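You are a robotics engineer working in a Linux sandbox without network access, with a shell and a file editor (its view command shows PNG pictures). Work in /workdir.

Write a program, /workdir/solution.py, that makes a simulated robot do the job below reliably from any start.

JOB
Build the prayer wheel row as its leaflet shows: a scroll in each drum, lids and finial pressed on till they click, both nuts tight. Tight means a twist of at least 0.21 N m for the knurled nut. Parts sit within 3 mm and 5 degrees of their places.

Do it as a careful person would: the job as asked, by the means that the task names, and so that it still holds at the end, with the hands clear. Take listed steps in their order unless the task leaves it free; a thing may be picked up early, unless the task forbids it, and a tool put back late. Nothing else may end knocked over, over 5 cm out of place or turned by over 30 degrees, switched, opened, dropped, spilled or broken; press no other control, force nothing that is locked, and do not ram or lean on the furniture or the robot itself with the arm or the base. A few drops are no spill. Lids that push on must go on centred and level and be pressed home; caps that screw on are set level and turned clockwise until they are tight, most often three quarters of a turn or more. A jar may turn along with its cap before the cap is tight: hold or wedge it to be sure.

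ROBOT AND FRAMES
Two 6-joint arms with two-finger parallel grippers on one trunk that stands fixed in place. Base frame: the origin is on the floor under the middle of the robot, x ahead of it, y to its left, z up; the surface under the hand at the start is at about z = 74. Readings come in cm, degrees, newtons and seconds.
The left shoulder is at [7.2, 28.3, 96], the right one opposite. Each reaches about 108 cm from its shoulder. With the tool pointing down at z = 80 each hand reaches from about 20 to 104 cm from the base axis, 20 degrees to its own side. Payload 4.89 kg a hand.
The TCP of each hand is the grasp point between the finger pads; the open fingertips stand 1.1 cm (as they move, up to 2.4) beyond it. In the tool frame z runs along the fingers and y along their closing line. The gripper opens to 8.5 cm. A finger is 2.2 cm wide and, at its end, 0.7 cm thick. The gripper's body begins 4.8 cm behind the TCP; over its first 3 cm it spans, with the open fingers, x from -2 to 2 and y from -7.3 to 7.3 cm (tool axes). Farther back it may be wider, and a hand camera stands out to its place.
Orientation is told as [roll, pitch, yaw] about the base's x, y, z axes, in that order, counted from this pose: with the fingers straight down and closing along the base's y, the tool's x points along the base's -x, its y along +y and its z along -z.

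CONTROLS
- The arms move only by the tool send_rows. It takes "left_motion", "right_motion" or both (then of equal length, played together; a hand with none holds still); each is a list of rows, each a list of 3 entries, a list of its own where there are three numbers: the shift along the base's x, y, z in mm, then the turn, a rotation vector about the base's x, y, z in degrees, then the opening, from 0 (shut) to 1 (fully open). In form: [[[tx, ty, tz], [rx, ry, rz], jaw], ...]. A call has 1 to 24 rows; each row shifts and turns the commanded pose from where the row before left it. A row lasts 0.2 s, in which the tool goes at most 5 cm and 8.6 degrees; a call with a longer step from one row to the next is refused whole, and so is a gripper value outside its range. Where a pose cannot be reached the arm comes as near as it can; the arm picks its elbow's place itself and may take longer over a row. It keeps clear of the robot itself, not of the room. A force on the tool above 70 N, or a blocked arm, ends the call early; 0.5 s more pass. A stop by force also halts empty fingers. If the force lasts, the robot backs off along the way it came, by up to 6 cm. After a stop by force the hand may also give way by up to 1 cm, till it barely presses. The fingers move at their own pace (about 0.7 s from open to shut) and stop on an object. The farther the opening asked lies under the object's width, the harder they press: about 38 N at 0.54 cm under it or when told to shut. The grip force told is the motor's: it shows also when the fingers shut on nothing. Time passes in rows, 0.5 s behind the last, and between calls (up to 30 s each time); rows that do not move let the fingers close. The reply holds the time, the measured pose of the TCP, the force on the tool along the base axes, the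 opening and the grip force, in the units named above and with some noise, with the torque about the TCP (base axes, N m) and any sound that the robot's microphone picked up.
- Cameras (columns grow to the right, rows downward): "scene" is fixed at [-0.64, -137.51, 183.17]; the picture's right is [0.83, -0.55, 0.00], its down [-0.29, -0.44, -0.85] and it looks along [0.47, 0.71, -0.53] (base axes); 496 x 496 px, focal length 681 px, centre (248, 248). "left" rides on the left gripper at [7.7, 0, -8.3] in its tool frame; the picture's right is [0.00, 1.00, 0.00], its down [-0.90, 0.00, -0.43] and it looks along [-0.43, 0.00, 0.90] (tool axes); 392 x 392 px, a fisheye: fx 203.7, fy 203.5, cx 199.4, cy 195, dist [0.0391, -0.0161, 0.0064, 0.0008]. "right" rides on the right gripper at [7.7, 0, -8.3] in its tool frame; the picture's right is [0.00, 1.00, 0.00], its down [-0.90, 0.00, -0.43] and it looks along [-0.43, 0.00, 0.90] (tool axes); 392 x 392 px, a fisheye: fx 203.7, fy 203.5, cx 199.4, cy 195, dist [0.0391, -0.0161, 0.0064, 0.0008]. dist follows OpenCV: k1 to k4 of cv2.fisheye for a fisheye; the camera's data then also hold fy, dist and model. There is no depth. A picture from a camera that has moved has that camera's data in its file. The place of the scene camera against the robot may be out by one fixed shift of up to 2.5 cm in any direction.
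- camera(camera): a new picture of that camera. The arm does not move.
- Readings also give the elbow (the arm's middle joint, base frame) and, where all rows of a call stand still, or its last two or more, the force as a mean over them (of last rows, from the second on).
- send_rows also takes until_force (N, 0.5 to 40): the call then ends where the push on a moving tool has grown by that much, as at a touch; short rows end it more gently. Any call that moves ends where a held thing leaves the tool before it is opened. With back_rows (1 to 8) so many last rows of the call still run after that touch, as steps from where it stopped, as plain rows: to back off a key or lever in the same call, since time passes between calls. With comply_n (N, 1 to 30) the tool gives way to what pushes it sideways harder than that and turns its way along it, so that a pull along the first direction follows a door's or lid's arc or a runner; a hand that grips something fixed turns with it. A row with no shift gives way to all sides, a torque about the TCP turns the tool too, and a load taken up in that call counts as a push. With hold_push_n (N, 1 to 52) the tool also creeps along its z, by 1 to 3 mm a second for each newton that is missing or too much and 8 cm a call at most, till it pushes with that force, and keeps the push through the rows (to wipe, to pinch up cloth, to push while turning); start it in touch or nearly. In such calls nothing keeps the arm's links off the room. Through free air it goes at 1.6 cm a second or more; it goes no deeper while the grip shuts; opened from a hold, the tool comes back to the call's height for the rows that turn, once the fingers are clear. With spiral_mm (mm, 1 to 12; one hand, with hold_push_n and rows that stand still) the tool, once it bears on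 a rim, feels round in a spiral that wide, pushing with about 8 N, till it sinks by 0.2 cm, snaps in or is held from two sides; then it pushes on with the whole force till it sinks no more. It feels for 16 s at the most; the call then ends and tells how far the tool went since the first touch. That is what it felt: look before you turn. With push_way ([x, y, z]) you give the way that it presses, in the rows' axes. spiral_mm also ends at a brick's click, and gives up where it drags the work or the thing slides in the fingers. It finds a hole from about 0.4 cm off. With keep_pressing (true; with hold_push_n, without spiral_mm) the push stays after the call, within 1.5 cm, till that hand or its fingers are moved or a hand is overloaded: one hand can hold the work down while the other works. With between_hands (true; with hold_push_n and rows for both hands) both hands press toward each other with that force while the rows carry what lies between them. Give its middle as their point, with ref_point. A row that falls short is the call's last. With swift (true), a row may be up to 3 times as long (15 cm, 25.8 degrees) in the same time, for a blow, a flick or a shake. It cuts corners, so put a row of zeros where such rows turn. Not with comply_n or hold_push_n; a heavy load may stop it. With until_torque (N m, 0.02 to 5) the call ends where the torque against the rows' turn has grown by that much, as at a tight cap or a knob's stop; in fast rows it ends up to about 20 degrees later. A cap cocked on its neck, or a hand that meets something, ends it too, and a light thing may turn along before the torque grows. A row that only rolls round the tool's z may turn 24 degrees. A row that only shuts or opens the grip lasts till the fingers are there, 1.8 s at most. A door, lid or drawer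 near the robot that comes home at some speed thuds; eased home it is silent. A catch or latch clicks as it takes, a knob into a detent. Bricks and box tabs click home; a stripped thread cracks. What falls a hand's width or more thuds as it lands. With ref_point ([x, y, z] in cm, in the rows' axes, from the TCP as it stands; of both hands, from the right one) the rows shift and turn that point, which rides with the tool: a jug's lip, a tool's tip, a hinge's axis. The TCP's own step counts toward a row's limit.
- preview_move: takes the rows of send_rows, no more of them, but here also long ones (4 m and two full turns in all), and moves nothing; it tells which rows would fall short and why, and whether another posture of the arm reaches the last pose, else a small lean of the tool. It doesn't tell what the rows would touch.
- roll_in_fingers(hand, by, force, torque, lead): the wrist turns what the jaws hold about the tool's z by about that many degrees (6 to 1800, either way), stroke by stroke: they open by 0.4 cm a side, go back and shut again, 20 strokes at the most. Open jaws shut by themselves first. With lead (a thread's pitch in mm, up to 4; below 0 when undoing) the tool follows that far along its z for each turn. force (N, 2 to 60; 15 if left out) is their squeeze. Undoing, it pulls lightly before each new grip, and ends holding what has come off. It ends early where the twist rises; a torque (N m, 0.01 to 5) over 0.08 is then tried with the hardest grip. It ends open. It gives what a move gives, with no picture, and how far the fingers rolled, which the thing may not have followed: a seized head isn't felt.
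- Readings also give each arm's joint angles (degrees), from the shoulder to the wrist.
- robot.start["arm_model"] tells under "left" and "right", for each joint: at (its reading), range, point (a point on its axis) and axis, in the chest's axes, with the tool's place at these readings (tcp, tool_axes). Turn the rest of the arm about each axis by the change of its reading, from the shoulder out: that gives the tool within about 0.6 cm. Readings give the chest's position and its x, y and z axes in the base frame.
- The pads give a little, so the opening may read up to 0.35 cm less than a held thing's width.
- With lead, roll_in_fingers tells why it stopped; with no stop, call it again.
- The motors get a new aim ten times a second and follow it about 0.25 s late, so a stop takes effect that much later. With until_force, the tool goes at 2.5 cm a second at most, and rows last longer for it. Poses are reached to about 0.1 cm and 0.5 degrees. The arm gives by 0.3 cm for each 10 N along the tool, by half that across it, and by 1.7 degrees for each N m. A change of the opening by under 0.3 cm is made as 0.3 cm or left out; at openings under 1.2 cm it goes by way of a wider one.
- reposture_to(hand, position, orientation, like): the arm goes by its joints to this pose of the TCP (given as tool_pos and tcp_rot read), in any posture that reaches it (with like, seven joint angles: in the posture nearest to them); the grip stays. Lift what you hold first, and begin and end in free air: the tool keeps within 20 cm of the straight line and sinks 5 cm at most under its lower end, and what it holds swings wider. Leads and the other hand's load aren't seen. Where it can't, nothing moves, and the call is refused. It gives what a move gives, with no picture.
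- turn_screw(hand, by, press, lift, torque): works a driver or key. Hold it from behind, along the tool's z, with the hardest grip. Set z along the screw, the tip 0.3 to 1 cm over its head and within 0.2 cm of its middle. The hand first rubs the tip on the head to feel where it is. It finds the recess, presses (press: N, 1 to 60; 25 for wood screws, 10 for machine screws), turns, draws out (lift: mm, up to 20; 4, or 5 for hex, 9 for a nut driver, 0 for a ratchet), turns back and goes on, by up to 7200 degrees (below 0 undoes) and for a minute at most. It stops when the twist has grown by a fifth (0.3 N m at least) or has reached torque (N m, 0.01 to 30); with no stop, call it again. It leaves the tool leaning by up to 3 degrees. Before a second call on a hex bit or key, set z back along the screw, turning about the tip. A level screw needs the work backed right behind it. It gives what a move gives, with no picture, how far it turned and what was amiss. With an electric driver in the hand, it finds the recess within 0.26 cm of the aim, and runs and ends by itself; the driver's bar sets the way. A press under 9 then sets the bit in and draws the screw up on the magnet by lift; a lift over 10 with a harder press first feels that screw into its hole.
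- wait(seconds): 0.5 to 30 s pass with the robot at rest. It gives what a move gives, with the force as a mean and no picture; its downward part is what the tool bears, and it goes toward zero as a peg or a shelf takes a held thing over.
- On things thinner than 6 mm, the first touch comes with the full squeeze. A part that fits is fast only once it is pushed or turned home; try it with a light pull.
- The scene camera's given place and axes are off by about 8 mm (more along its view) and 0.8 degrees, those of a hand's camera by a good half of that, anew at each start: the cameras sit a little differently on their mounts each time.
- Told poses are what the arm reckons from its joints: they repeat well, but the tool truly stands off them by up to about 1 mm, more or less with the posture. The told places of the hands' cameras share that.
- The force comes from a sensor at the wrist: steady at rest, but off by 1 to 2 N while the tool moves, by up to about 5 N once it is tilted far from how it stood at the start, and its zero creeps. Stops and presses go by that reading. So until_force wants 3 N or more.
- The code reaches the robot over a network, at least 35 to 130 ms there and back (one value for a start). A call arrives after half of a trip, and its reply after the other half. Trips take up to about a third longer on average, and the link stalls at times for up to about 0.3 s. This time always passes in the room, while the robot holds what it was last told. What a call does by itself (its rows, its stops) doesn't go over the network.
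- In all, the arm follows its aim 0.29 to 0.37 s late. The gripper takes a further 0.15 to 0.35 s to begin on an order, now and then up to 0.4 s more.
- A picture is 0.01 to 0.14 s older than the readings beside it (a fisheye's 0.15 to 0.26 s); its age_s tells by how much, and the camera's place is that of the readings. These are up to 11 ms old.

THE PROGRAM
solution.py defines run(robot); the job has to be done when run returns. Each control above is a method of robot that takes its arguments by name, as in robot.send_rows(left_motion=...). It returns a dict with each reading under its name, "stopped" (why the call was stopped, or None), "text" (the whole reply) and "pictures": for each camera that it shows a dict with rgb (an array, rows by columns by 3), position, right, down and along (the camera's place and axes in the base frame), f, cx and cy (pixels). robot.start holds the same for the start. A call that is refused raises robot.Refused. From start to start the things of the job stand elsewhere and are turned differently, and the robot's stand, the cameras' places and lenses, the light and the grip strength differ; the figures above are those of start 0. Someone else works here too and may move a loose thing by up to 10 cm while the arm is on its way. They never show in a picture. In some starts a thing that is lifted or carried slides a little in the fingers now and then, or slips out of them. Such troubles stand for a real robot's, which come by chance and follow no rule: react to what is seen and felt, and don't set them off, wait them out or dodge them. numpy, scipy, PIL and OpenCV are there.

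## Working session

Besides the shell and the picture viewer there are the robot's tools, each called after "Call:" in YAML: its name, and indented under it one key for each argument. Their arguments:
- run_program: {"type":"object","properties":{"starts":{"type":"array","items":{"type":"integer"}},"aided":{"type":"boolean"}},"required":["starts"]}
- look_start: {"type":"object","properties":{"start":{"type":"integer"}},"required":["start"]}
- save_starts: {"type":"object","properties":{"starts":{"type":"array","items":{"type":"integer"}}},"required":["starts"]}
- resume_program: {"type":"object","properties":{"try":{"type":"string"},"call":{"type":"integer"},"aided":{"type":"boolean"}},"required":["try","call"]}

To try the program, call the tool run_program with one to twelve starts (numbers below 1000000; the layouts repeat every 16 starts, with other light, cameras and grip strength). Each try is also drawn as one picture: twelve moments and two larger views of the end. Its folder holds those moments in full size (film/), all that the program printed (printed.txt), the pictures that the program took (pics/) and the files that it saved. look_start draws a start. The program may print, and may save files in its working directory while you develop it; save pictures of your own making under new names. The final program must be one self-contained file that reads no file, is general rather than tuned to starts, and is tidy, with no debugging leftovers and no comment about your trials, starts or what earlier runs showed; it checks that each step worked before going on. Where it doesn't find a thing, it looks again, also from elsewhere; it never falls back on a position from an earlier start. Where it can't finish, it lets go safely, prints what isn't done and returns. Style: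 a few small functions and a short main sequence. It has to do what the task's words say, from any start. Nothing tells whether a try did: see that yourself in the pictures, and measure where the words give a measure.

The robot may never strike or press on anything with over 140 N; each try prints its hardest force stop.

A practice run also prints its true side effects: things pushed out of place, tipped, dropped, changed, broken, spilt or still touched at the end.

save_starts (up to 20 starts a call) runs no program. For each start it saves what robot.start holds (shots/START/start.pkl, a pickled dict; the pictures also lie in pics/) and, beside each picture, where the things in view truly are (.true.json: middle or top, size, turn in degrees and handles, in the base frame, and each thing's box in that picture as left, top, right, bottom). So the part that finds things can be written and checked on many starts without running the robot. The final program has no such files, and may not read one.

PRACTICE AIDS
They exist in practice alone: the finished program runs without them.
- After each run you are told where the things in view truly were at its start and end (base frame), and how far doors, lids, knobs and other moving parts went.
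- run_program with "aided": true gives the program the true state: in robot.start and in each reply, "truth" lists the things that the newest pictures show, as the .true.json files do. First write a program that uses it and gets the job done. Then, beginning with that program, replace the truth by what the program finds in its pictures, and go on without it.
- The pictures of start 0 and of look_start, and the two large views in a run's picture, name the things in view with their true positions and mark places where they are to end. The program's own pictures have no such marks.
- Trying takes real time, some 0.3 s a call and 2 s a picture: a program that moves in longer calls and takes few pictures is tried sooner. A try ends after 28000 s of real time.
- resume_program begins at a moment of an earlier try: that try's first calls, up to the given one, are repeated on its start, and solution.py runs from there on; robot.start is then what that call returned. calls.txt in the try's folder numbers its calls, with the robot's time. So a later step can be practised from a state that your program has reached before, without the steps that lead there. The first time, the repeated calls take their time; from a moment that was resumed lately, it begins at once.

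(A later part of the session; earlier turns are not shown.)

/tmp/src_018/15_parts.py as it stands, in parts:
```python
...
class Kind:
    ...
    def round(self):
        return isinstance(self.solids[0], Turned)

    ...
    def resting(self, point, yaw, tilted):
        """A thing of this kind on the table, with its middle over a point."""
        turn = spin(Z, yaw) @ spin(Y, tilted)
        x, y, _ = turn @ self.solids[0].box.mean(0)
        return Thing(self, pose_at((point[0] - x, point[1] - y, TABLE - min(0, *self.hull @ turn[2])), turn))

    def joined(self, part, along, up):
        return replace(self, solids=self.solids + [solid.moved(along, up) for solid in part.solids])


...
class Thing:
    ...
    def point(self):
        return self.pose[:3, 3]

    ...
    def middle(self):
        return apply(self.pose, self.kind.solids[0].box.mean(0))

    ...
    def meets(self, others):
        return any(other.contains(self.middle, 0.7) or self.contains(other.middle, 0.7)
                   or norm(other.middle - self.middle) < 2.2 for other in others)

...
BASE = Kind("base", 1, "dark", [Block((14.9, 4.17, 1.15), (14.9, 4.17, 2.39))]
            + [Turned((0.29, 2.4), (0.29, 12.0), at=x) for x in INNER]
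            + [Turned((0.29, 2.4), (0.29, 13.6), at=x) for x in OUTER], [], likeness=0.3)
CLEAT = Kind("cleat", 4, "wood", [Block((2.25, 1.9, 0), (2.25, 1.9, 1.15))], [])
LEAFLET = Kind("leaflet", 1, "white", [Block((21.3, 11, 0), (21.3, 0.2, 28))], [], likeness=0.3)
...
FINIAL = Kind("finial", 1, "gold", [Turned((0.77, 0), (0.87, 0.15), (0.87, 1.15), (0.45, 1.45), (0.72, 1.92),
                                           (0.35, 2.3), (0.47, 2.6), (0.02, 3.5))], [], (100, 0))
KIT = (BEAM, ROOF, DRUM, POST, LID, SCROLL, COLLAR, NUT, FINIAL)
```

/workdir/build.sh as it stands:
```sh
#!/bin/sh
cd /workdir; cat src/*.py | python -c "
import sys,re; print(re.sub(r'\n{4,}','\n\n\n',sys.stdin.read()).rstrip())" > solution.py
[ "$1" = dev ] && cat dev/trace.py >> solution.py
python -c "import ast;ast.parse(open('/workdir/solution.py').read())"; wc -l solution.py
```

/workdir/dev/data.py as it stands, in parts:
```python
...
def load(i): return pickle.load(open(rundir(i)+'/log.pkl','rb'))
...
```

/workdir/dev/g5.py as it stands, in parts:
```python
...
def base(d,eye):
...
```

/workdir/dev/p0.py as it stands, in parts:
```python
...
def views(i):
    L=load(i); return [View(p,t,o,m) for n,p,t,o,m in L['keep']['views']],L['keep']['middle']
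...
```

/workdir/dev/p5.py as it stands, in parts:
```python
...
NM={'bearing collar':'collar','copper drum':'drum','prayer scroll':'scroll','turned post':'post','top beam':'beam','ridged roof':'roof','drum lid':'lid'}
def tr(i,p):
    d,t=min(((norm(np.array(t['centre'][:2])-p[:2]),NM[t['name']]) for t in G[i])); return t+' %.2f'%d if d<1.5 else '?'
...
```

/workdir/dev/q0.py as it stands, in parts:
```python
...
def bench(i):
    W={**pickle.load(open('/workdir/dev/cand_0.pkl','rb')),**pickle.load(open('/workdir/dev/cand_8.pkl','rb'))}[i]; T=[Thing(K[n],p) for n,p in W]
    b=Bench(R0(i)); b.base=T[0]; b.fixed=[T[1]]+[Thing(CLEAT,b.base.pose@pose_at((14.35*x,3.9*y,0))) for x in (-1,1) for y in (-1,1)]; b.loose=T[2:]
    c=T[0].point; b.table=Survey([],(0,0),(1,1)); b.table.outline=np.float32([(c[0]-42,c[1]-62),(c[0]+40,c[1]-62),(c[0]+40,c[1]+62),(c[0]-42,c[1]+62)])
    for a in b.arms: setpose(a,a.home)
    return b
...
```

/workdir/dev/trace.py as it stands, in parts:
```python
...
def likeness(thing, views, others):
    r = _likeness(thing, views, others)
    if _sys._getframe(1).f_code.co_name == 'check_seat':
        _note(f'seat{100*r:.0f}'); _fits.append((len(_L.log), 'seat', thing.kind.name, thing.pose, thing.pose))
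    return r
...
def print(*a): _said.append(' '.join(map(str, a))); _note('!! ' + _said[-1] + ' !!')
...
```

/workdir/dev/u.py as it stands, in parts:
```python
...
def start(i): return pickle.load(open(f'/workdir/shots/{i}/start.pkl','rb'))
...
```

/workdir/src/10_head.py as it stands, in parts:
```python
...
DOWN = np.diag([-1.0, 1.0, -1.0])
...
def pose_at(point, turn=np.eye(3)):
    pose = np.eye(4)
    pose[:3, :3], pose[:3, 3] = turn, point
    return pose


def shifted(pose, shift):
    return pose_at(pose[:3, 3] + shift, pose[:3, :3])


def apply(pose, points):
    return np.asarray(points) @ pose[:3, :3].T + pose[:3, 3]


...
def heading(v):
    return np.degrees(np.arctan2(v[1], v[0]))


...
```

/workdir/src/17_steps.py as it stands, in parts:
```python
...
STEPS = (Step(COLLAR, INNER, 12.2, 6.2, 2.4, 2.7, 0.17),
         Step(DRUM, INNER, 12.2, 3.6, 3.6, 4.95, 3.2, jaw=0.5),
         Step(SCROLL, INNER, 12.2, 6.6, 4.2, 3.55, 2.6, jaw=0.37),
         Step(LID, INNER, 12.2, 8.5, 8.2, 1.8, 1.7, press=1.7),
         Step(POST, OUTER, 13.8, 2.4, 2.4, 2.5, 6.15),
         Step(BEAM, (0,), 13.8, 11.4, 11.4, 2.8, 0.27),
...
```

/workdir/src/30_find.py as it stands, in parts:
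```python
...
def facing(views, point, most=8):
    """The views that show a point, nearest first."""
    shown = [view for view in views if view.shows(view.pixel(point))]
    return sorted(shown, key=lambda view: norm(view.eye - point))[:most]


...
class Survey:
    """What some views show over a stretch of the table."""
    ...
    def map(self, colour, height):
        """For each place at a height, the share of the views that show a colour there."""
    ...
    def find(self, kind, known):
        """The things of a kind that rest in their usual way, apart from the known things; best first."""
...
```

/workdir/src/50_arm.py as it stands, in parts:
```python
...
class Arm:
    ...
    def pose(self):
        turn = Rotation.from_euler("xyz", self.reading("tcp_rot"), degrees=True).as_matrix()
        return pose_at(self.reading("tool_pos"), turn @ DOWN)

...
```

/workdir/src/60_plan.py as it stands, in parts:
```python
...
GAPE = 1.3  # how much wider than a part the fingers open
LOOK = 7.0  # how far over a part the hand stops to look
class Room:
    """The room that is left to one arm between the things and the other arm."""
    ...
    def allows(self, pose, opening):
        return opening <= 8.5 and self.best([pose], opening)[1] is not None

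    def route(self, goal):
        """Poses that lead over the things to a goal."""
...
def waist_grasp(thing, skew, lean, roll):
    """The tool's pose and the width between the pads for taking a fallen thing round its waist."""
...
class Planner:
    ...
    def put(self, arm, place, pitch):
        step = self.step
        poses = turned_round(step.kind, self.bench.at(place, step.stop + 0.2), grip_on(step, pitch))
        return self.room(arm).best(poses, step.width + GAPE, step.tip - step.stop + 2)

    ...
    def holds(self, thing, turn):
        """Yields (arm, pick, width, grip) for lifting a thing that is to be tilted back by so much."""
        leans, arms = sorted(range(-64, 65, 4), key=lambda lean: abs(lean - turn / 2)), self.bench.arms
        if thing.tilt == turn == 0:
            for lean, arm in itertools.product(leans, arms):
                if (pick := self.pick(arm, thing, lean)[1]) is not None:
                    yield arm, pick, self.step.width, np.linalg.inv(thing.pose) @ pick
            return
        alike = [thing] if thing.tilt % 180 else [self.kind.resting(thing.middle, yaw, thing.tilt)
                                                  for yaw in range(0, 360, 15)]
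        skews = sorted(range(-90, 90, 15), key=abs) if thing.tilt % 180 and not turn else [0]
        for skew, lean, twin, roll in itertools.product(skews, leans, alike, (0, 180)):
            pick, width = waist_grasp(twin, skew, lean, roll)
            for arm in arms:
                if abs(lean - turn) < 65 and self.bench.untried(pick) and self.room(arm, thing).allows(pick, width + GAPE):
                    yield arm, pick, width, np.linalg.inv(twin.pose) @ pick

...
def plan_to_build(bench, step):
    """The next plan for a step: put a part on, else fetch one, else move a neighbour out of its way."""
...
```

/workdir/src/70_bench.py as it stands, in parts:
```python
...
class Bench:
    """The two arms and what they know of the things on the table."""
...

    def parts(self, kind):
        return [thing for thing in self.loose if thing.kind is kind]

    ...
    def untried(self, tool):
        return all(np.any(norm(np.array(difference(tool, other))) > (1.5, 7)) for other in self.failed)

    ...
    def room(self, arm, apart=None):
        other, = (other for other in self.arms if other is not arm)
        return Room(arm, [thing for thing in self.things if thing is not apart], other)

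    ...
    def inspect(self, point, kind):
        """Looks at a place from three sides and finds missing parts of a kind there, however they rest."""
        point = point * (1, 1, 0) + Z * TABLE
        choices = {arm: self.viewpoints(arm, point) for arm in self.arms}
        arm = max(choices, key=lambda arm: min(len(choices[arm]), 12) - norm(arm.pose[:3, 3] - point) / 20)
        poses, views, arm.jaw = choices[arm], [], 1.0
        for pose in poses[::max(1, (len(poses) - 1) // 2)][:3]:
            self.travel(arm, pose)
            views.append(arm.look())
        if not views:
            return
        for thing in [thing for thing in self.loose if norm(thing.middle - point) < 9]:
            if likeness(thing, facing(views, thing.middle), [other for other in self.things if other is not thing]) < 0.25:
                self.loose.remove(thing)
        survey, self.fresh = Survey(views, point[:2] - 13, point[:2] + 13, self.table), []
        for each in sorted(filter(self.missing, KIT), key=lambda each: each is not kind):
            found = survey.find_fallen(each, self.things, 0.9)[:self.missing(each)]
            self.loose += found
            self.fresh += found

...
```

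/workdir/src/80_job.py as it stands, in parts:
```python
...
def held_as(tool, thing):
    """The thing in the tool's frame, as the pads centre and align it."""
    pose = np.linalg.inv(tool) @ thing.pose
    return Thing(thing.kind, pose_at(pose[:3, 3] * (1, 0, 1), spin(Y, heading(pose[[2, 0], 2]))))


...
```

```bash
cd /workdir/dev && cat trace.py fumble.py v.py q0.py p15.py d.py rep.py show.py; ls ../runs | tail -30
```

```text
import pickle as _pk, traceback as _tb, sys as _sys, time as _time, os as _os
_run = run
_ev = []
_L = None
def _note(s, end=' '): _ev.append(s + end)
def _r(v, n=2): return '(' + ','.join(f'{x:.{n}f}'.replace('0.', '.', 1) if abs(x) < 1 else f'{x:.{n}f}' for x in np.atleast_1d(v)) + ')'
_fit = fit
_fits = []
def fit(thing, views, others, *a, **k):
    new, sh = _fit(thing, views, others, *a, **k); who = _sys._getframe(1).f_code.co_name
    if who in ('pick_up', 'line_up'):
        d, rv = difference(thing.pose, new.pose); d = d @ views[0].tool[:3, :3] if who == 'pick_up' else d
        _note(f"{'b' if who == 'line_up' else 'p'}{_r(d[:2])}s{sh*100:.0f}")
        _fits.append((len(_L.log), who, thing.kind.name, thing.pose, new.pose))
    return new, sh
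_likeness = likeness
def likeness(thing, views, others):
    r = _likeness(thing, views, others)
    if _sys._getframe(1).f_code.co_name == 'check_seat':
        _note(f'seat{100*r:.0f}'); _fits.append((len(_L.log), 'seat', thing.kind.name, thing.pose, thing.pose))
    return r
def _wrap(name, before=None, after=None, cls=None):
    f = getattr(cls, name) if cls else globals()[name]
    def g(*a, **k):
        if before: before(*a, **k)
        r = f(*a, **k)
        if after: after(r, *a, **k)
        return r
    if cls: setattr(cls, name, g)
    else: globals()[name] = g
def _lean(p): return f'{np.degrees(np.arccos(-p[2, 2])):.0f}' + ('u' if p[2, 0] < -.05 else '')
def _seen(r, b, p, k):
    _note('INSPECT' + _r(p[:2], 0) + ''.join(f'={t.kind.name}/{t.tilt}{_r(t.middle[:2], 1)}' for t in b.fresh))
    tr = [x for _, _, rep in _L.log[-1:] if isinstance(rep, dict) for x in rep.get('truth', []) if k.name in x['name'] and norm(np.array(x['centre'][:2]) - p[:2]) < 14]
    if tr: _note('true' + ''.join(f"/{x['tilt']}{_r(x['centre'][:2], 1)}" for x in tr))
    _fits.extend((len(_L.log), 'inspect', t.kind.name, t.pose, t.pose) for t in b.fresh)
_wrap('pick_up', lambda b, p: _note(f"\n#{len(_L.log)} {p.step.kind.name}/{p.thing.tilt} {p.arm.name[0]} lean{_lean(p.pick)} {_r(p.thing.middle[:2],0)}->{p.place if p.place is not None else 'lean' + _lean(p.put) + _r(p.put[:2, 3], 0)}"))
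_wrap('look_at', None, lambda r, b, a, t: _note('look' + _r((r.middle - t.middle)[:2]) + ('F' if r is t else '')))
_wrap('lower', None, lambda r, a, *x, **k: a.load and _note(f"{'T' if r else 'v'}{foot_height(a):.2f}"), Arm)
_wrap('grip', None, lambda r, a, j: a.reading('grip_force') > 10 and _note(f'g{a.opening:.2f}'), Arm)
_wrap('inspect', lambda b, *x: setattr(b, 'fresh', []), _seen, Bench)
_wrap('survey', lambda *x: _note('SURVEY'), None, Bench)
_wrap('take_stock', lambda b, *x: globals().update(_B=b), lambda r, b, *x: _note(f'stock {len(b.loose)}/19 base {_r(b.base.point[:2])} {heading(b.base.pose[:,0]):.1f}'), Bench)
_print = print
_said = []
def print(*a): _said.append(' '.join(map(str, a))); _note('!! ' + _said[-1] + ' !!')
class _Log:
    def __init__(s, r): s._r = r; s.start = r.start; s.Refused = r.Refused; s.log = [('start', {}, {k: v for k, v in r.start.items() if k != 'pictures'})]
    def __getattr__(s, n):
        f = getattr(s._r, n)
        def g(**k):
            try: rep = f(**k)
            except s.Refused as e:
                s.log.append((n, k, str(e))); raise
            s.log.append((n, k, {a: b for a, b in rep.items() if a != 'text' and (n == 'camera' or a not in ('pictures', 'truth'))}))
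            h = k.get('hand') or ('left' if 'left_motion' in k else 'right')
            if 'spiral_mm' in k: _note('SPIRAL' + _r(rep.get(f'the {h} tool went since the first touch', [9])))
            elif 'hold_push_n' in k: _note(f"push{k['hold_push_n']}@{rep[h+'_tool_pos'][2]:.2f}")
            if n == 'roll_in_fingers': _note(f"roll{rep['fingers rolled']:.0f}" + (f"[{rep['stopped'][-16:]}]" if rep['stopped'] else ''))
            if rep.get('heard'): _note(f"<{rep['heard']}>")
            for key in rep:
                if 'out of reach' in key: _note('<REACH ' + str(rep[key])[:90] + '>')
            if n == 'send_rows' and rep['stopped'] and 'as much as was asked' not in rep['stopped'] and 'it sank' not in rep['stopped']: _note('<LEFT>' if 'left the tool' in rep['stopped'] else '<' + rep['stopped'][:90] + '>')
            return rep
        return g
def run(robot):
    global _L
    _L = _Log(robot); t0 = _time.process_time()
    try: _run(_L)
    except Exception: _note('\n' + _tb.format_exc()[-900:]); _print('CRASH', _tb.format_exc()[-200:])
    finally:
        import resource
        _note(f"\nend t={[r for _, _, r in _L.log if isinstance(r, dict) and 'time' in r][-1]['time']} calls={len(_L.log)} cpu={_time.process_time()-t0:.0f} mem={resource.getrusage(0).ru_maxrss>>10}")
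        _pk.dump(dict(log=_L.log, fits=_fits, mounts={a.name: a.mount for a in _B.arms}), open('log.pkl', 'wb')); open('trace.txt', 'w').write(''.join(_ev) + '\n')
        _print(sum(e.startswith('Mishap') for e in _said), 'mishaps;', _said[-1:], _ev[-1].strip())


# practice only: lets the first parts of each kind fall, to exercise the recovery
_FUMBLE = {COLLAR: 2, DRUM: 1, SCROLL: 1, LID: 2, POST: 1, NUT: 2, FINIAL: 1}
_line_up = line_up
def line_up(bench, plan, gripped):
    rng = np.random.default_rng(int(abs(plan.pick[0, 3]) * 1e4)); arm = plan.arm
    if _FUMBLE.get(plan.step.kind):
        _FUMBLE[plan.step.kind] -= 1
        pose = arm.raised(arm.pose, arm.pose[2, 3] + rng.uniform(1, 5), 3)
        for _ in range(30):
            goal = pose_at(pose[:3, 3], spin(pose[:3, 1], rng.uniform(-45, 45)) @ pose[:3, :3])
            if arm.reaches(goal) and bench.room(arm).clearance(goal, 8.5, arm.load) > 1.5: pose = goal; break
        arm.move(pose); arm.grip(1.0); arm.rest(5); arm.jaw = 1.0
        raise Trouble('FUMBLE')
    _line_up(bench, plan, gripped)
_work = work
def work(bench, step, next_plan):
    try: _work(bench, step, next_plan)
    except Trouble as e: print('SKIP', e)
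from rep import *
exec(source())
def getlog(run): return pickle.load(open(f'/workdir/runs/{run}/log.pkl','rb'))
def grid(ims,c,f='/tmp/a.png'):
    ims=ims+[0*ims[0]]*(-len(ims)%c); Image.fromarray(np.vstack([np.hstack(ims[k:k+c]) for k in range(0,len(ims),c)])).save(f)
def overlay(v,t,half,n=300,others=(),col=(0,255,255),C=None):
    C=t.middle if C is None else C
    d=unit(C-v.eye); r=unit(np.cross(d,v.axes[:,1]))*-1; dn=np.cross(d,r)
    a=np.linspace(-half,half,n); g=C+a[None,:,None]*r+a[:,None,None]*dn
    im=sample(v.rgb,v.pixel(g),cv2.INTER_CUBIC).copy()
    if col is None: return im
    P=t.edges(v.eye)[0]; P=P[v.shows(v.pixel(P))]
    for o in others: P=P[~o.hides(P,v.eye)]
    q=P-v.eye; q=q*(norm(C-v.eye)/(q@d))[:,None]
    for u,w in zip(q@r,q@dn): cv2.circle(im,(int(round((u+half)/2/half*(n-1))),int(round((w+half)/2/half*(n-1)))),0 if n<350 else 1,col,-1)
    return im
def mounts(run):
    import os
    f=f'/workdir/runs/{run}/mounts.pkl'; L=getlog(run)
    if 'mounts' in L: return L['mounts']
    if not os.path.exists(f):
        M={}
        for h in ('left','right'):
            V=[v for i,v in rawviews(L,{h:np.zeros(6)}) ][:6]; M[h]=find_mount(V,np.mean([v.tool[:3,3] for v in V],0))[0]
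        pickle.dump(M,open(f,'wb'))
    return pickle.load(open(f,'rb'))
def rawviews(L,M):
    last=None
    for i,(n,k,r) in enumerate(L['log']):
        if n=='camera':
            h=k['camera']
            if h in M: yield i,View(r['pictures'][h],pose_at(last[h+'_tool_pos'],Rotation.from_euler('xyz',last[h+'_tcp_rot'],degrees=True).as_matrix()@DOWN),last[h+'_opening'],M[h])
        elif isinstance(r,dict): last=r
def allviews(run): return dict(rawviews(getlog(run),mounts(run)))
K={k.name:k for k in KIT+(BASE,LEAFLET)}
import sys,glob,time; sys.path.insert(0,'/workdir/dev')
from data import *
for f in sorted(glob.glob('/workdir/src/*.py')): exec(compile(open(f).read(),f,'exec'))
K={k.name:k for k in KIT+(BASE,LEAFLET)}
class R0:
    def __init__(s,i): s.start=pickle.load(open(f'/workdir/shots/{i}/start.pkl','rb'))
def setpose(a,p):
    a.reply=dict(a.reply); a.reply[a.name+'_tool_pos']=p[:3,3]; a.reply[a.name+'_tcp_rot']=Rotation.from_matrix(p[:3,:3]@DOWN).as_euler('xyz',degrees=True)
def bench(i):
    W={**pickle.load(open('/workdir/dev/cand_0.pkl','rb')),**pickle.load(open('/workdir/dev/cand_8.pkl','rb'))}[i]; T=[Thing(K[n],p) for n,p in W]
    b=Bench(R0(i)); b.base=T[0]; b.fixed=[T[1]]+[Thing(CLEAT,b.base.pose@pose_at((14.35*x,3.9*y,0))) for x in (-1,1) for y in (-1,1)]; b.loose=T[2:]
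    c=T[0].point; b.table=Survey([],(0,0),(1,1)); b.table.outline=np.float32([(c[0]-42,c[1]-62),(c[0]+40,c[1]-62),(c[0]+40,c[1]+62),(c[0]-42,c[1]+62)])
    for a in b.arms: setpose(a,a.home)
    return b
if __name__=='__main__':
  for i in map(int,sys.argv[1:]):
    b=bench(i); t0=time.time(); out=[]
    try:
      st=STEPS[-1]; f=[t for t in b.loose if t.kind is FINIAL]; import copy; c=copy.copy(b); c.loose=f
      for s in STEPS[:-1]:
          for p in s.places: c.base=Thing(c.base.kind.joined(s.kind,p,s.seat),c.base.pose)
      if not Planner(c,st).direct(f,(0,)):
          p=Planner(b,st).fetch(f,(0,)); H=np.linalg.inv(p.pick)@p.thing.pose; b.loose.remove(f[0]); b.loose.append(Thing(FINIAL,p.put@H)); out.append(f'EARLY {p.arm.name} lean {180-tilt(p.pick):.0f} open {p.opening:.1f} -> {b.loose[-1].point.round()}')
      for st in STEPS:
        places=list(st.places)
        while places:
            P=Planner(b,st); things=[t for t in b.loose if t.kind is st.kind]
            p=P.direct(things,places) or P.fetch(things,places); a=p.arm
            for o in b.arms:
                if o is not a: setpose(o,o.home)
            H=np.linalg.inv(p.pick)@p.thing.pose; th=round(np.degrees(np.arccos(np.clip(-H[2,2],-1,1))))
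            r1=b.room(a).route(shifted(p.pick,Z*LOOK),st.width+GAPE); setpose(a,shifted(p.pick,Z*LOOK)); b.loose.remove(p.thing)
            rise=LOOK if p.place is None else st.tip-st.stop+1
            r2=b.room(a).route(shifted(p.put,Z*rise),st.width,Thing(st.kind,H)); setpose(a,shifted(p.put,Z*(rise+1)))
            out.append(f"{st.kind.name[:3]}{a.name[0].upper()}{th}"+('*' if p.place is None else '')+('v' if len(r1)+len(r2)>6 else ''))
            if p.place is None:
                q=p.put@H; b.loose.append(Thing(st.kind,pose_at((*q[:2,3],TABLE),spin(Z,heading(q[:,2] if st.kind is FINIAL else q[:,0])))@st.kind.rest))
            else: b.base=Thing(b.base.kind.joined(st.kind,p.place,st.seat),b.base.pose); places.remove(p.place)
    except Trouble as e: out.append('TROUBLE '+str(e))
    print(i,round(time.time()-t0),' '.join(o for o in out if o[4:]!='0'),flush=True)
from p6 import *
B=pickle.load(open('bases.pkl','rb'))
for i in map(int,sys.argv[2:]):
    V,m=views(i); t0=time.time()
    if sys.argv[1]=='8': V=V[6:10]+V[16:]
    S=Survey(V,m[:2]+(-25,-80),m[:2]+(72,80)); W=[]
    for k in (BASE,LEAFLET)+KIT: W+=S.find(k,k.rest,W,k.count)
    print(i,round(time.time()-t0,1),len(W),'missing',[k.name for k in (BASE,LEAFLET)+KIT if sum(t.kind is k for t in W)<k.count],
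      'wrong',[t.kind.name for t in W if t.kind.name in NM.values() and tr(i,t.point).split()[0]!=t.kind.name],'maxerr',max(float((tr(i,t.point).split()+['9'])[1]) for t in W if t.kind.name in NM.values()),W[0].point.round(2),round(heading(W[0].pose[:,0]),1),flush=True)
from v import *
def drops():
    out=[]
    for f in sorted(glob.glob('/workdir/runs/019_start*/drops.pkl')):
        for d in pickle.load(open(f,'rb')):
            d['run']=f.split('/')[-2]; out.append(d)
    return out
def dviews(d): return [View(*a) for a in d['views']]
KK={**K,'cleat':CLEAT}
def dknown(d): return [Thing(KK[n],p) for n,p in d['known']]
def dtruth(d):
    known=dknown(d); k=d['kind']
    same=[x for x in d['truth'] if k in x['name'] and not (k=='drum' and 'lid' in x['name']) and all(norm(np.array(x['centre'][:2])-o.middle[:2])>1.5 for o in known)]
    same.sort(key=lambda x:norm(np.array(x['centre'][:2])-d['at'][:2,3]))
    return same[0] if same else None
import sys,glob,pickle,time; sys.path.insert(0,'/workdir/dev')
from PIL import Image
def source(run=None):
    if run: return open(f'/workdir/runs/{run}/solution.py').read()
    return ''.join(open(f).read() for f in sorted(glob.glob('/workdir/src/*.py')))
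class End(BaseException): pass
class Replay:
    class Refused(Exception): pass
    def __init__(s,run,stop=10**9):
        s.log=pickle.load(open(f'/workdir/runs/{run}/log.pkl','rb'))['log']; s.start=s.log[0][2]; s.i=0; s.stop=stop
    def __getattr__(s,n):
        def g(**k):
            s.i+=1
            if s.i>=min(len(s.log),s.stop) or s.log[s.i][0]!=n: raise End(s.i)
            if isinstance(s.log[s.i][2],str): raise s.Refused(s.log[s.i][2])
            return s.log[s.i][2]
        return g
import pickle,sys,numpy as np
L=pickle.load(open(f'/workdir/runs/{sys.argv[1]}/log.pkl','rb'))['log']
for i in range(int(sys.argv[2]),int(sys.argv[3])):
    n,k,r=L[i]
    if n=='camera': print(i,'camera',k['camera']); continue
    h=k.get('hand') or ('left' if 'left_motion' in k else 'right'); rows=k.get(h+'_motion',[])
    print(i,h[0],len(rows),np.round(np.sum([x[0] for x in rows],0)/10,2),round(rows[-1][2],2) if rows else '',{a:b for a,b in k.items() if 'motion' not in a},'->',r['time'],r[h+'_tool_pos'],r[h+'_tcp_rot'],'F',r.get(h+'_mean force',r[h+'_ft_force']),r[h+'_opening'],r.get('heard',''),(r['stopped'] or '')[-60:])
013_start13
013_start2
013_start3
013_start4
013_start5
013_start6
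013_start7
013_start8
013_start9
014_start14
014_start15
015_start0
016_start0
017_start0
018_start0
018_start1
018_start10
018_start11
018_start15
018_start2
018_start3
018_start4
018_start5
018_start6
018_start7
018_start9
019_start16
019_start19
019_start21
019_start26
```

```bash
cd /workdir && python - <<'E'
import re
p='src/60_plan.py'; s=open(p).read()
s=s.replace("""            pick, width = waist_grasp(twin, skew, lean, roll)
            for arm in arms:
                if abs(lean - turn) < 65 and self.bench.untried(pick) and self.room(arm, thing).allows(pick, width + GAPE):
                    yield""","""            pick, width = waist_grasp(twin, skew, lean, roll)
            for arm in arms if abs(lean - turn) < 65 and self.bench.untried(pick) else ():
                if self.room(arm, thing).allows(pick, width + GAPE):
                    yield""")
open(p,'w').write(s)
p='src/70_bench.py'; s=open(p).read()
s=s.replace("""            if likeness(thing, facing(views, thing.middle), [other for other in self.things if other is not thing]) < 0.25:
""","""            if likeness(thing, facing(views, thing.middle), self.apart_from(thing)) < 0.25:
""")
s=s.replace("""    def parts(self, kind):""","""    def apart_from(self, thing):
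        return [other for other in self.things if other is not thing]

    def parts(self, kind):""")
s=s.replace("""        return Room(arm, [thing for thing in self.things if thing is not apart], other)""","""        return Room(arm, self.apart_from(apart), other)""")
open(p,'w').write(s)
E
awk 'length>120{print FILENAME":"FNR}' src/*.py
cat > dev/p15.py <<'E'
from p6 import *
for i in map(int,sys.argv[2:]):
    V,m=views(i); t0=time.time()
    if sys.argv[1]=='8': V=V[6:10]+V[16:]
    S=Survey(V,m[:2]+(-25,-80),m[:2]+(72,80),None); W=[]
    for k in (BASE,LEAFLET)+KIT: W+=S.find(k,W)[:k.count]
    print(i,round(time.time()-t0,1),len(W),'missing',[k.name for k in (BASE,LEAFLET)+KIT if sum(t.kind is k for t in W)<k.count],
      'wrong',[t.kind.name for t in W if t.kind.name in NM.values() and tr(i,t.point).split()[0]!=t.kind.name],'maxerr',max(float((tr(i,t.point).split()+['9'])[1]) for t in W if t.kind.name in NM.values()),W[0].point.round(2),round(heading(W[0].pose[:,0]),1),flush=True)
    pickle.dump([(t.kind.name,t.pose) for t in W],open(f'/workdir/dev/world_{i}.pkl','wb'))
E
cat dev/p6.py dev/data.py | head -70
cd dev; export OMP_NUM_THREADS=1; (python p15.py 20 0 1 2 3 4 5 6 7 > /tmp/o1 2>&1 & python p15.py 20 8 9 10 11 12 13 14 15 > /tmp/o2 2>&1; wait); cat /tmp/o1 /tmp/o2
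```

```text
from p5 import *
def overlay(v,t,half,n=300,others=(),col=(0,255,255),C=None):
    C=apply(t.pose,Z*min(t.kind.size[2]/2,5)) if C is None else C
    d=unit(C-v.eye); r=unit(np.cross(d,Z)); dn=np.cross(d,r)
    a=np.linspace(-half,half,n); g=C+a[None,:,None]*r+a[:,None,None]*dn
    im=sample(v.rgb,v.pixel(g),cv2.INTER_CUBIC).copy()
    if col is None: return im
    P=t.edges(v.eye)[0]
    for o in others: P=P[~o.hides(P,v.eye)]
    q=P-v.eye; q=q*(norm(C-v.eye)/(q@d))[:,None]
    for u,w in zip(q@r,q@dn): cv2.circle(im,(int(round((u+half)/2/half*(n-1))),int(round((w+half)/2/half*(n-1)))),0 if n<250 else 1,col,-1)
    return im
def grid(ims,c,f='/tmp/a.png'):
    ims=ims+[0*ims[0]]*(-len(ims)%c); Image.fromarray(np.vstack([np.hstack(ims[k:k+c]) for k in range(0,len(ims),c)])).save(f)
if __name__=='__main__':
  ims=[];B={}
  for i in range(16):
    V,m=views(i); S=Survey(V,m[:2]+(-18,-60),m[:2]+(64,60)); out=[]
    for g in list(S.guesses(BASE,np.eye(4)))[:4]:
        vs=facing(V,g.point+Z*2,6); t0=time.time(); fr=np.array([[*g.pose[:3,0],0,0,0],[*g.pose[:3,1],0,0,0],[0,0,0,0,0,1]])
        f=search(g,vs,(0,1,0.06),(),fr); f=search(f,vs,(3,0,0),(),fr); f=search(f,vs,(0.6,0.3,0.015),(),fr); f,sh=fit(f,vs); out.append((sh,likeness(f,vs),g,f,vs))
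    sh,l,g,f,vs=max(out,key=lambda r:r[0]); B[i]=f.pose
    print(i,g.point.round(2),f.point.round(2),round(heading(f.pose[:,0]),1),[(round(r[0],2),round(r[1],2)) for r in out],time.time()-t0)
    ims.append(overlay(vs[0],f,18,400))
  grid(ims,4); pickle.dump(B,open('bases.pkl','wb'))
import pickle,glob,sys,numpy as np
def rundir(i): return sorted(glob.glob(f'/workdir/runs/01[234]_start{i}'))[-1]
def load(i): return pickle.load(open(rundir(i)+'/log.pkl','rb'))
def truth(L):
    out=[]
    for n,k,r in L['log']:
        if isinstance(r,dict) and r.get('truth'):
            T=r['truth']
            if isinstance(T,dict): T=sum([v if isinstance(v,list) else v.get('things',[]) for v in T.values()],[])
            out+=T
    return out
0 18.8 21 missing [] wrong [] maxerr 0.28 [82.92 -2.15 74.  ] 89.8
1 14.8 21 missing [] wrong [] maxerr 0.24 [82.93  8.17 74.  ] 90.1
2 18.2 21 missing [] wrong [] maxerr 0.3 [82.96  8.19 74.  ] 90.2
3 12.9 21 missing [] wrong [] maxerr 0.14 [82.98 -2.08 74.  ] 89.9
4 16.1 21 missing [] wrong [] maxerr 0.22 [82.99 -7.19 74.  ] 89.7
5 14.6 21 missing [] wrong [] maxerr 0.14 [82.99  7.95 74.  ] 89.8
6 13.6 21 missing [] wrong [] maxerr 0.19 [ 82.91 -12.16  74.  ] 90.0
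7 16.6 21 missing [] wrong [] maxerr 0.34 [83.1   3.03 74.  ] 90.0
8 14.1 21 missing [] wrong [] maxerr 0.17 [82.89 -1.99 74.  ] 89.9
9 18.0 21 missing [] wrong [] maxerr 0.16 [ 82.94 -11.84  74.  ] 90.0
10 15.4 21 missing [] wrong [] maxerr 0.14 [ 83.   -12.03  74.  ] 90.0
11 17.2 21 missing [] wrong [] maxerr 0.23 [83.03  8.09 74.  ] 90.1
12 17.2 21 missing [] wrong [] maxerr 0.24 [82.91 -1.91 74.  ] 89.9
13 16.4 21 missing [] wrong [] maxerr 0.16 [82.94  3.08 74.  ] 90.1
14 15.6 21 missing [] wrong [] maxerr 0.14 [83.01  7.98 74.  ] 90.1
15 15.6 21 missing [] wrong [] maxerr 0.3 [ 68.12 -46.92  74.  ] 90.3
```

```bash
cd /workdir/dev && cat > q0.py <<'E'
import sys,glob,time; sys.path.insert(0,'/workdir/dev')
from data import *
for f in sorted(glob.glob('/workdir/src/*.py')): exec(compile(open(f).read(),f,'exec'))
K={k.name:k for k in KIT+(BASE,LEAFLET)}
class R0:
    def __init__(s,i): s.start=pickle.load(open(f'/workdir/shots/{i}/start.pkl','rb'))
def setpose(a,p):
    a.reply=dict(a.reply); a.reply[a.name+'_tool_pos']=p[:3,3]; a.reply[a.name+'_tcp_rot']=Rotation.from_matrix(p[:3,:3]@DOWN).as_euler('xyz',degrees=True)
def bench(i):
    W=pickle.load(open(f'/workdir/dev/world_{i}.pkl','rb')); T=[Thing(K[n],p) for n,p in W]
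    b=Bench(R0(i)); b.base=T[0]; b.fixed=[T[1]]+[Thing(CLEAT,b.base.pose@pose_at((14.35*x,3.9*y,0))) for x in (-1,1) for y in (-1,1)]; b.loose=T[2:]
    c=T[0].point; b.table=np.float32([(c[0]-42,c[1]-62),(c[0]+40,c[1]-62),(c[0]+40,c[1]+62),(c[0]-42,c[1]+62)])
    for a in b.arms: setpose(a,a.home)
    return b
def lean(p): return round(np.degrees(np.arccos(np.clip(-p[2,2],-1,1))))
def do(b,p,out):
    a,st=p.arm,p.step
    for o in b.arms:
        if o is not a: setpose(o,o.home)
    a.load=None; a.reply[a.name+'_opening']=p.width+GAPE
    r1=b.room(a).route(shifted(p.pick,Z*LOOK)); setpose(a,shifted(p.pick,Z*LOOK)); b.loose.remove(p.thing)
    a.load=held_as(p.pick,p.thing); a.reply[a.name+'_opening']=p.width
    rise=LOOK if p.place is None else st.tip-st.stop+1
    r2=b.room(a).route(shifted(p.put,Z*rise)); setpose(a,shifted(p.put,Z*(rise+1)))
    q=Thing(st.kind,p.put@a.load.pose); a.load=None
    out.append(f"{st.kind.name[:3]}{a.name[0].upper()}{lean(p.pick)}"+(f'*{p.thing.tilt}>{q.tilt}/{lean(p.put)}' if p.place is None else '')+('v' if len(r1)+len(r2)>6 else ''))
    if p.place is None:
        t=min(st.kind.tilts,key=lambda t:abs(t-q.tilt))
        b.loose.append(st.kind.resting(q.middle,heading(q.pose[:,2] if t%180 else q.pose[:,0]),t))
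    else: b.base=Thing(b.base.kind.joined(st.kind,p.place,st.seat),b.base.pose); b.todo[st.kind].remove(p.place)
if __name__=='__main__':
  for i in map(int,sys.argv[1:]):
    b=bench(i); t0=time.time(); out=[]
    try:
      for st,f in [(STEPS[-1],plan_to_lay_out)]+[(s,plan_to_build) for s in STEPS]:
        for _ in range(10):
            p=f(b,st)
            if p is None: break
            do(b,p,out)
    except Trouble as e: out.append('TROUBLE '+str(e))
    print(i,round(time.time()-t0),' '.join(o for o in out if o[4:]!='0'),flush=True)
E
export OMP_NUM_THREADS=1; (python q0.py 0 1 2 3 4 5 6 7 > /tmp/o1 2>&1 & python q0.py 8 9 10 11 12 13 14 15 > /tmp/o2 2>&1; wait); cat /tmp/o1 /tmp/o2
```

```text
0 18 colR8 lidL8 lidR8 lidL24 posR40*0>0/40 nutR24*0>0/24 rooR0v finR28
1 16 colL16 scrL36*0>0/36 posR32 nutR0*0>0/0 rooR16v finL28
2 9 finR16*100>102/16 colL8 posL16 rooR16v finR28
3 15 finL0*100>100/0 druL8 scrL16 posL8 beaR10 nutR0*0>0/0 rooR0v finR28
4 13 colR16 scrL8 scrR16 lidL8 lidL16 nutR4*0>0/4 finR28
5 14 finL0*100>100/0 lidL8 posL16 nutR20*0>0/20 rooR16v finR28
6 13 druL8 scrR16 scrL24 lidL8 lidL16 lidL24 posR8 nutR4*0>0/4 finR28
7 14 finL20*100>100/20 druL8 scrL8 lidL32 posL16 nutR4*0>0/4 rooR8 finR28
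8 16 scrL8 scrL8 lidL8 posR16 nutR4*0>0/4v rooR0v finL28
9 13 finR4*100>100/4 colL8 druL8 scrL8 scrL16 scrL24 lidL8 lidL16 posR24 nutR8*0>0/8v rooR0v finL28
10 11 finR40*100>102/40 colL8 druL8 druL24 scrL8 scrR16 lidL8 lidL16 posR8 rooR0v finR28
11 17 scrL32v posR24 beaL8 nutR4*0>0/4 nutR20*0>0/20 rooR16v finR28
12 20 scrL24 lidL8 posR16 nutR12*0>0/12 nutR12*0>0/12 rooR0v finR28
13 17 finL0*100>100/0 colR8 druL8 scrL40*0>0/40 lidL8 posR24 nutR0*0>0/0 rooR8v finR28
14 13 finL12*100>100/12 scrL24 lidL16 posR16 posR32 beaR16 nutR0*0>0/0 rooL0v finR28
15 8 druR24 druR24 posR8 rooR0v finR28
```

```bash
cd /workdir/dev && cat > q1.py <<'E'
from q0 import *
rng=np.random.default_rng(int(sys.argv[1]))
for trial in range(int(sys.argv[2])):
    i=int(rng.integers(16)); b=bench(i); si=int(rng.choice([0,1,2,3,4,6,8])); st=STEPS[si]; k=st.kind; t0=time.time(); out=[]
    for e in STEPS[:si]:
        b.loose=[t for t in b.loose if t.kind is not e.kind]; b.todo[e.kind]=[]
        for pl in e.places: b.base=Thing(b.base.kind.joined(e.kind,pl,e.seat),b.base.pose)
    ps=b.parts(k); old=ps[rng.integers(len(ps))]; b.loose=[t for t in b.loose if t.kind is not k]; b.todo[k]=[st.places[rng.integers(len(st.places))]]
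    tilt=k.tilts[rng.integers(1,len(k.tilts))] if k is not FINIAL else rng.choice(k.tilts)
    while True:
        t=k.resting(old.middle+np.r_[rng.normal(0,5,2),0],rng.uniform(0,360),tilt)
        if b.room(b.arms[0]).tree.query(apply(t.pose,k.hull))[0].min()>0.3 and not t.meets(b.things): break
    b.loose.append(t)
    try:
        for _ in range(8):
            p=plan_to_build(b,st)
            if p is None: break
            do(b,p,out)
    except Trouble as e: out.append('TROUBLE '+str(e))
    print(i,k.name,tilt,t.middle[:2].round(),round(heading(t.pose[:,2])),round(time.time()-t0),' '.join(out),flush=True)
E
export OMP_NUM_THREADS=1; (timeout 550 python q1.py 1 25 > /tmp/o1 2>&1 & timeout 550 python q1.py 2 25 > /tmp/o2 2>&1; wait); cat /tmp/o1 /tmp/o2
```

```text
7 lid 131 [102.  35.] 152 5 lidL44*131>26/61 lidR0
2 drum 90 [65. 29.] -89 3 druL44*90>0/46 druL0
13 lid 131 [78. 28.] 48 5 lidL44*131>26/61 lidL0
12 scroll 90 [95.  2.] 101 3 scrL44*90>0/46 scrR0
3 lid 180 [67. 28.] -165 7 lidL24*180>131/25 lidL44*131>26/61 lidR0
14 drum 90 [57. 52.] -136 4 druL36*90>0/54 druL0
15 lid 180 [ 83. -34.] -170 5 lidR24*180>131/25 lidL44*131>26/61 lidR0
13 lid 131 [65. 40.] 94 5 lidL44*131>26/61 lidL0
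10 scroll 90 [88.  9.] 53 3 scrL0*90>90/0 scrL44*90>0/46 scrR0
8 lid 180 [93. 17.] -71 6 lidL24*180>131/25 lidL44*131>26/61 lidR0
5 drum 90 [63. 20.] 170 3 druR44*90>0/46 druL0
13 post 90 [ 94. -23.] -59 3 posR0*90>90/0 posL44*90>0/46 posR0
0 finial 100 [ 73. -42.] -70 1 TROUBLE there is no free way for the right arm
15 finial 0 [ 56. -43.] 0 2 finR56*0>100/44 finR28
2 post 90 [96.  6.] 88 4 posL52*90>0/38 posR0
0 post 90 [109. -32.] 114 0 TROUBLE no post can be reached
3 collar 90 [ 67. -26.] 94 3 colL44*90>0/46 colR0
8 scroll 90 [99. 33.] -99 3 scrL20*90>90/20 scrL44*90>0/46 scrR0
8 post 90 [ 91. -42.] -68 4 posR28*90>0/62 posL0
4 scroll 90 [93. -3.] 93 3 scrL44*90>0/46 scrR0
14 nut 131 [ 94. -43.] -121 6 nutR60*131>26/45 nutR0
2 post 90 [102. -32.] 131 4 posR44*90>0/46 posL0
9 drum 90 [74. 11.] 102 3 druL44*90>0/46 druR0
2 scroll 90 [92. 34.] -81 4 scrL32*90>0/58 scrL0
2 nut 131 [ 54. -17.] -180 6 nutL60*131>26/45 nutR0
13 drum 90 [86. 50.] -98 2 druL44*90>0/46 druL0
13 finial 100 [76. -1.] -123 2 finL20*100>109/20 finR28
4 lid 180 [90. 38.] -132 6 lidL24*180>131/25 lidL44*131>26/61 lidR0
6 finial 0 [ 63. -35.] 0 2 finL56*0>100/44 finL28
5 scroll 90 [73. 10.] 115 3 scrL44*90>0/46 scrL0
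14 finial 100 [66.  0.] 38 1 finR28
7 finial 100 [98. 16.] -54 1 finL12*100>100/12v finR28
9 post 90 [102. -47.] -139 3 posR44*90>0/46 posL0
1 nut 90 [ 73. -32.] 78 5 nutL44*90>0/46 nutL0
11 drum 90 [86. 48.] -37 3 druL28*90>0/62 druL0
5 nut 131 [114. -18.] 147 0 TROUBLE no nut can be reached
15 scroll 90 [82. -9.] 7 2 scrL0*90>90/0 scrL44*90>0/46 scrR0
2 nut 90 [ 48. -25.] -137 6 nutL44*90>0/46 nutL0
10 lid 180 [87. 40.] -178 6 lidL24*180>131/25 lidL44*131>26/61 lidR0
12 lid 131 [100.  52.] 15 7 lidL8*131>131/8 lidL44*131>26/61 lidL0
12 scroll 90 [101.   2.] 107 2 scrL36*90>90/36 scrL44*90>0/46 scrR0
7 collar 180 [72.  3.] 161 3 colL44*180>90/46 colL44*90>0/46 colR0
1 drum 90 [93. 40.] -172 2 druL44*90>0/46 druL0
10 collar 180 [92. 11.] -14 3 colL32*180>90/58 colL44*90>0/46 colR0
3 scroll 90 [67. 32.] 23 4 scrL44*90>0/46 scrR0
3 nut 90 [ 69. -17.] -48 6 nutR44*90>0/46 nutL0
3 nut 131 [ 70. -19.] 161 7 nutL44*131>26/61 nutL0
15 post 90 [ 80. -95.] 146 2 posR44*90>0/46v posR0
13 nut 131 [ 90. -44.] -42 4 nutR16*131>90/25 nutL44*90>0/46 nutL0
10 lid 180 [72. 18.] 38 6 lidL24*180>131/25 lidL44*131>26/61 lidR0
```

```bash
cd /workdir && ./build.sh dev && cat dev/fumble.py >> solution.py && python -m pyflakes solution.py 2>/dev/null | head; python - <<'E'
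import ast,builtins
src=open('/workdir/solution.py').read(); t=ast.parse(src)
names={n.id for n in ast.walk(t) if isinstance(n,ast.Name) and isinstance(n.ctx,ast.Load)}
defs={n.id for n in ast.walk(t) if isinstance(n,ast.Name) and not isinstance(n.ctx,ast.Load)}|{n.name for n in ast.walk(t) if isinstance(n,(ast.FunctionDef,ast.ClassDef,ast.ExceptHandler))}|{n.arg for n in ast.walk(t) if isinstance(n,ast.arg)}|{(a.asname or a.name) for n in ast.walk(t) if isinstance(n,(ast.Import,ast.ImportFrom)) for a in n.names}
print('undefined',names-defs-set(dir(builtins)))
attrs={n.attr for n in ast.walk(t) if isinstance(n,ast.Attribute)}
print('unused',{d for d in defs if d and d not in names and d not in attrs})
E
```

```text
1483 solution.py
undefined {'_B'}
unused {'score', '__init__', '_os', 'rv', '_', '__getattr__'}
```

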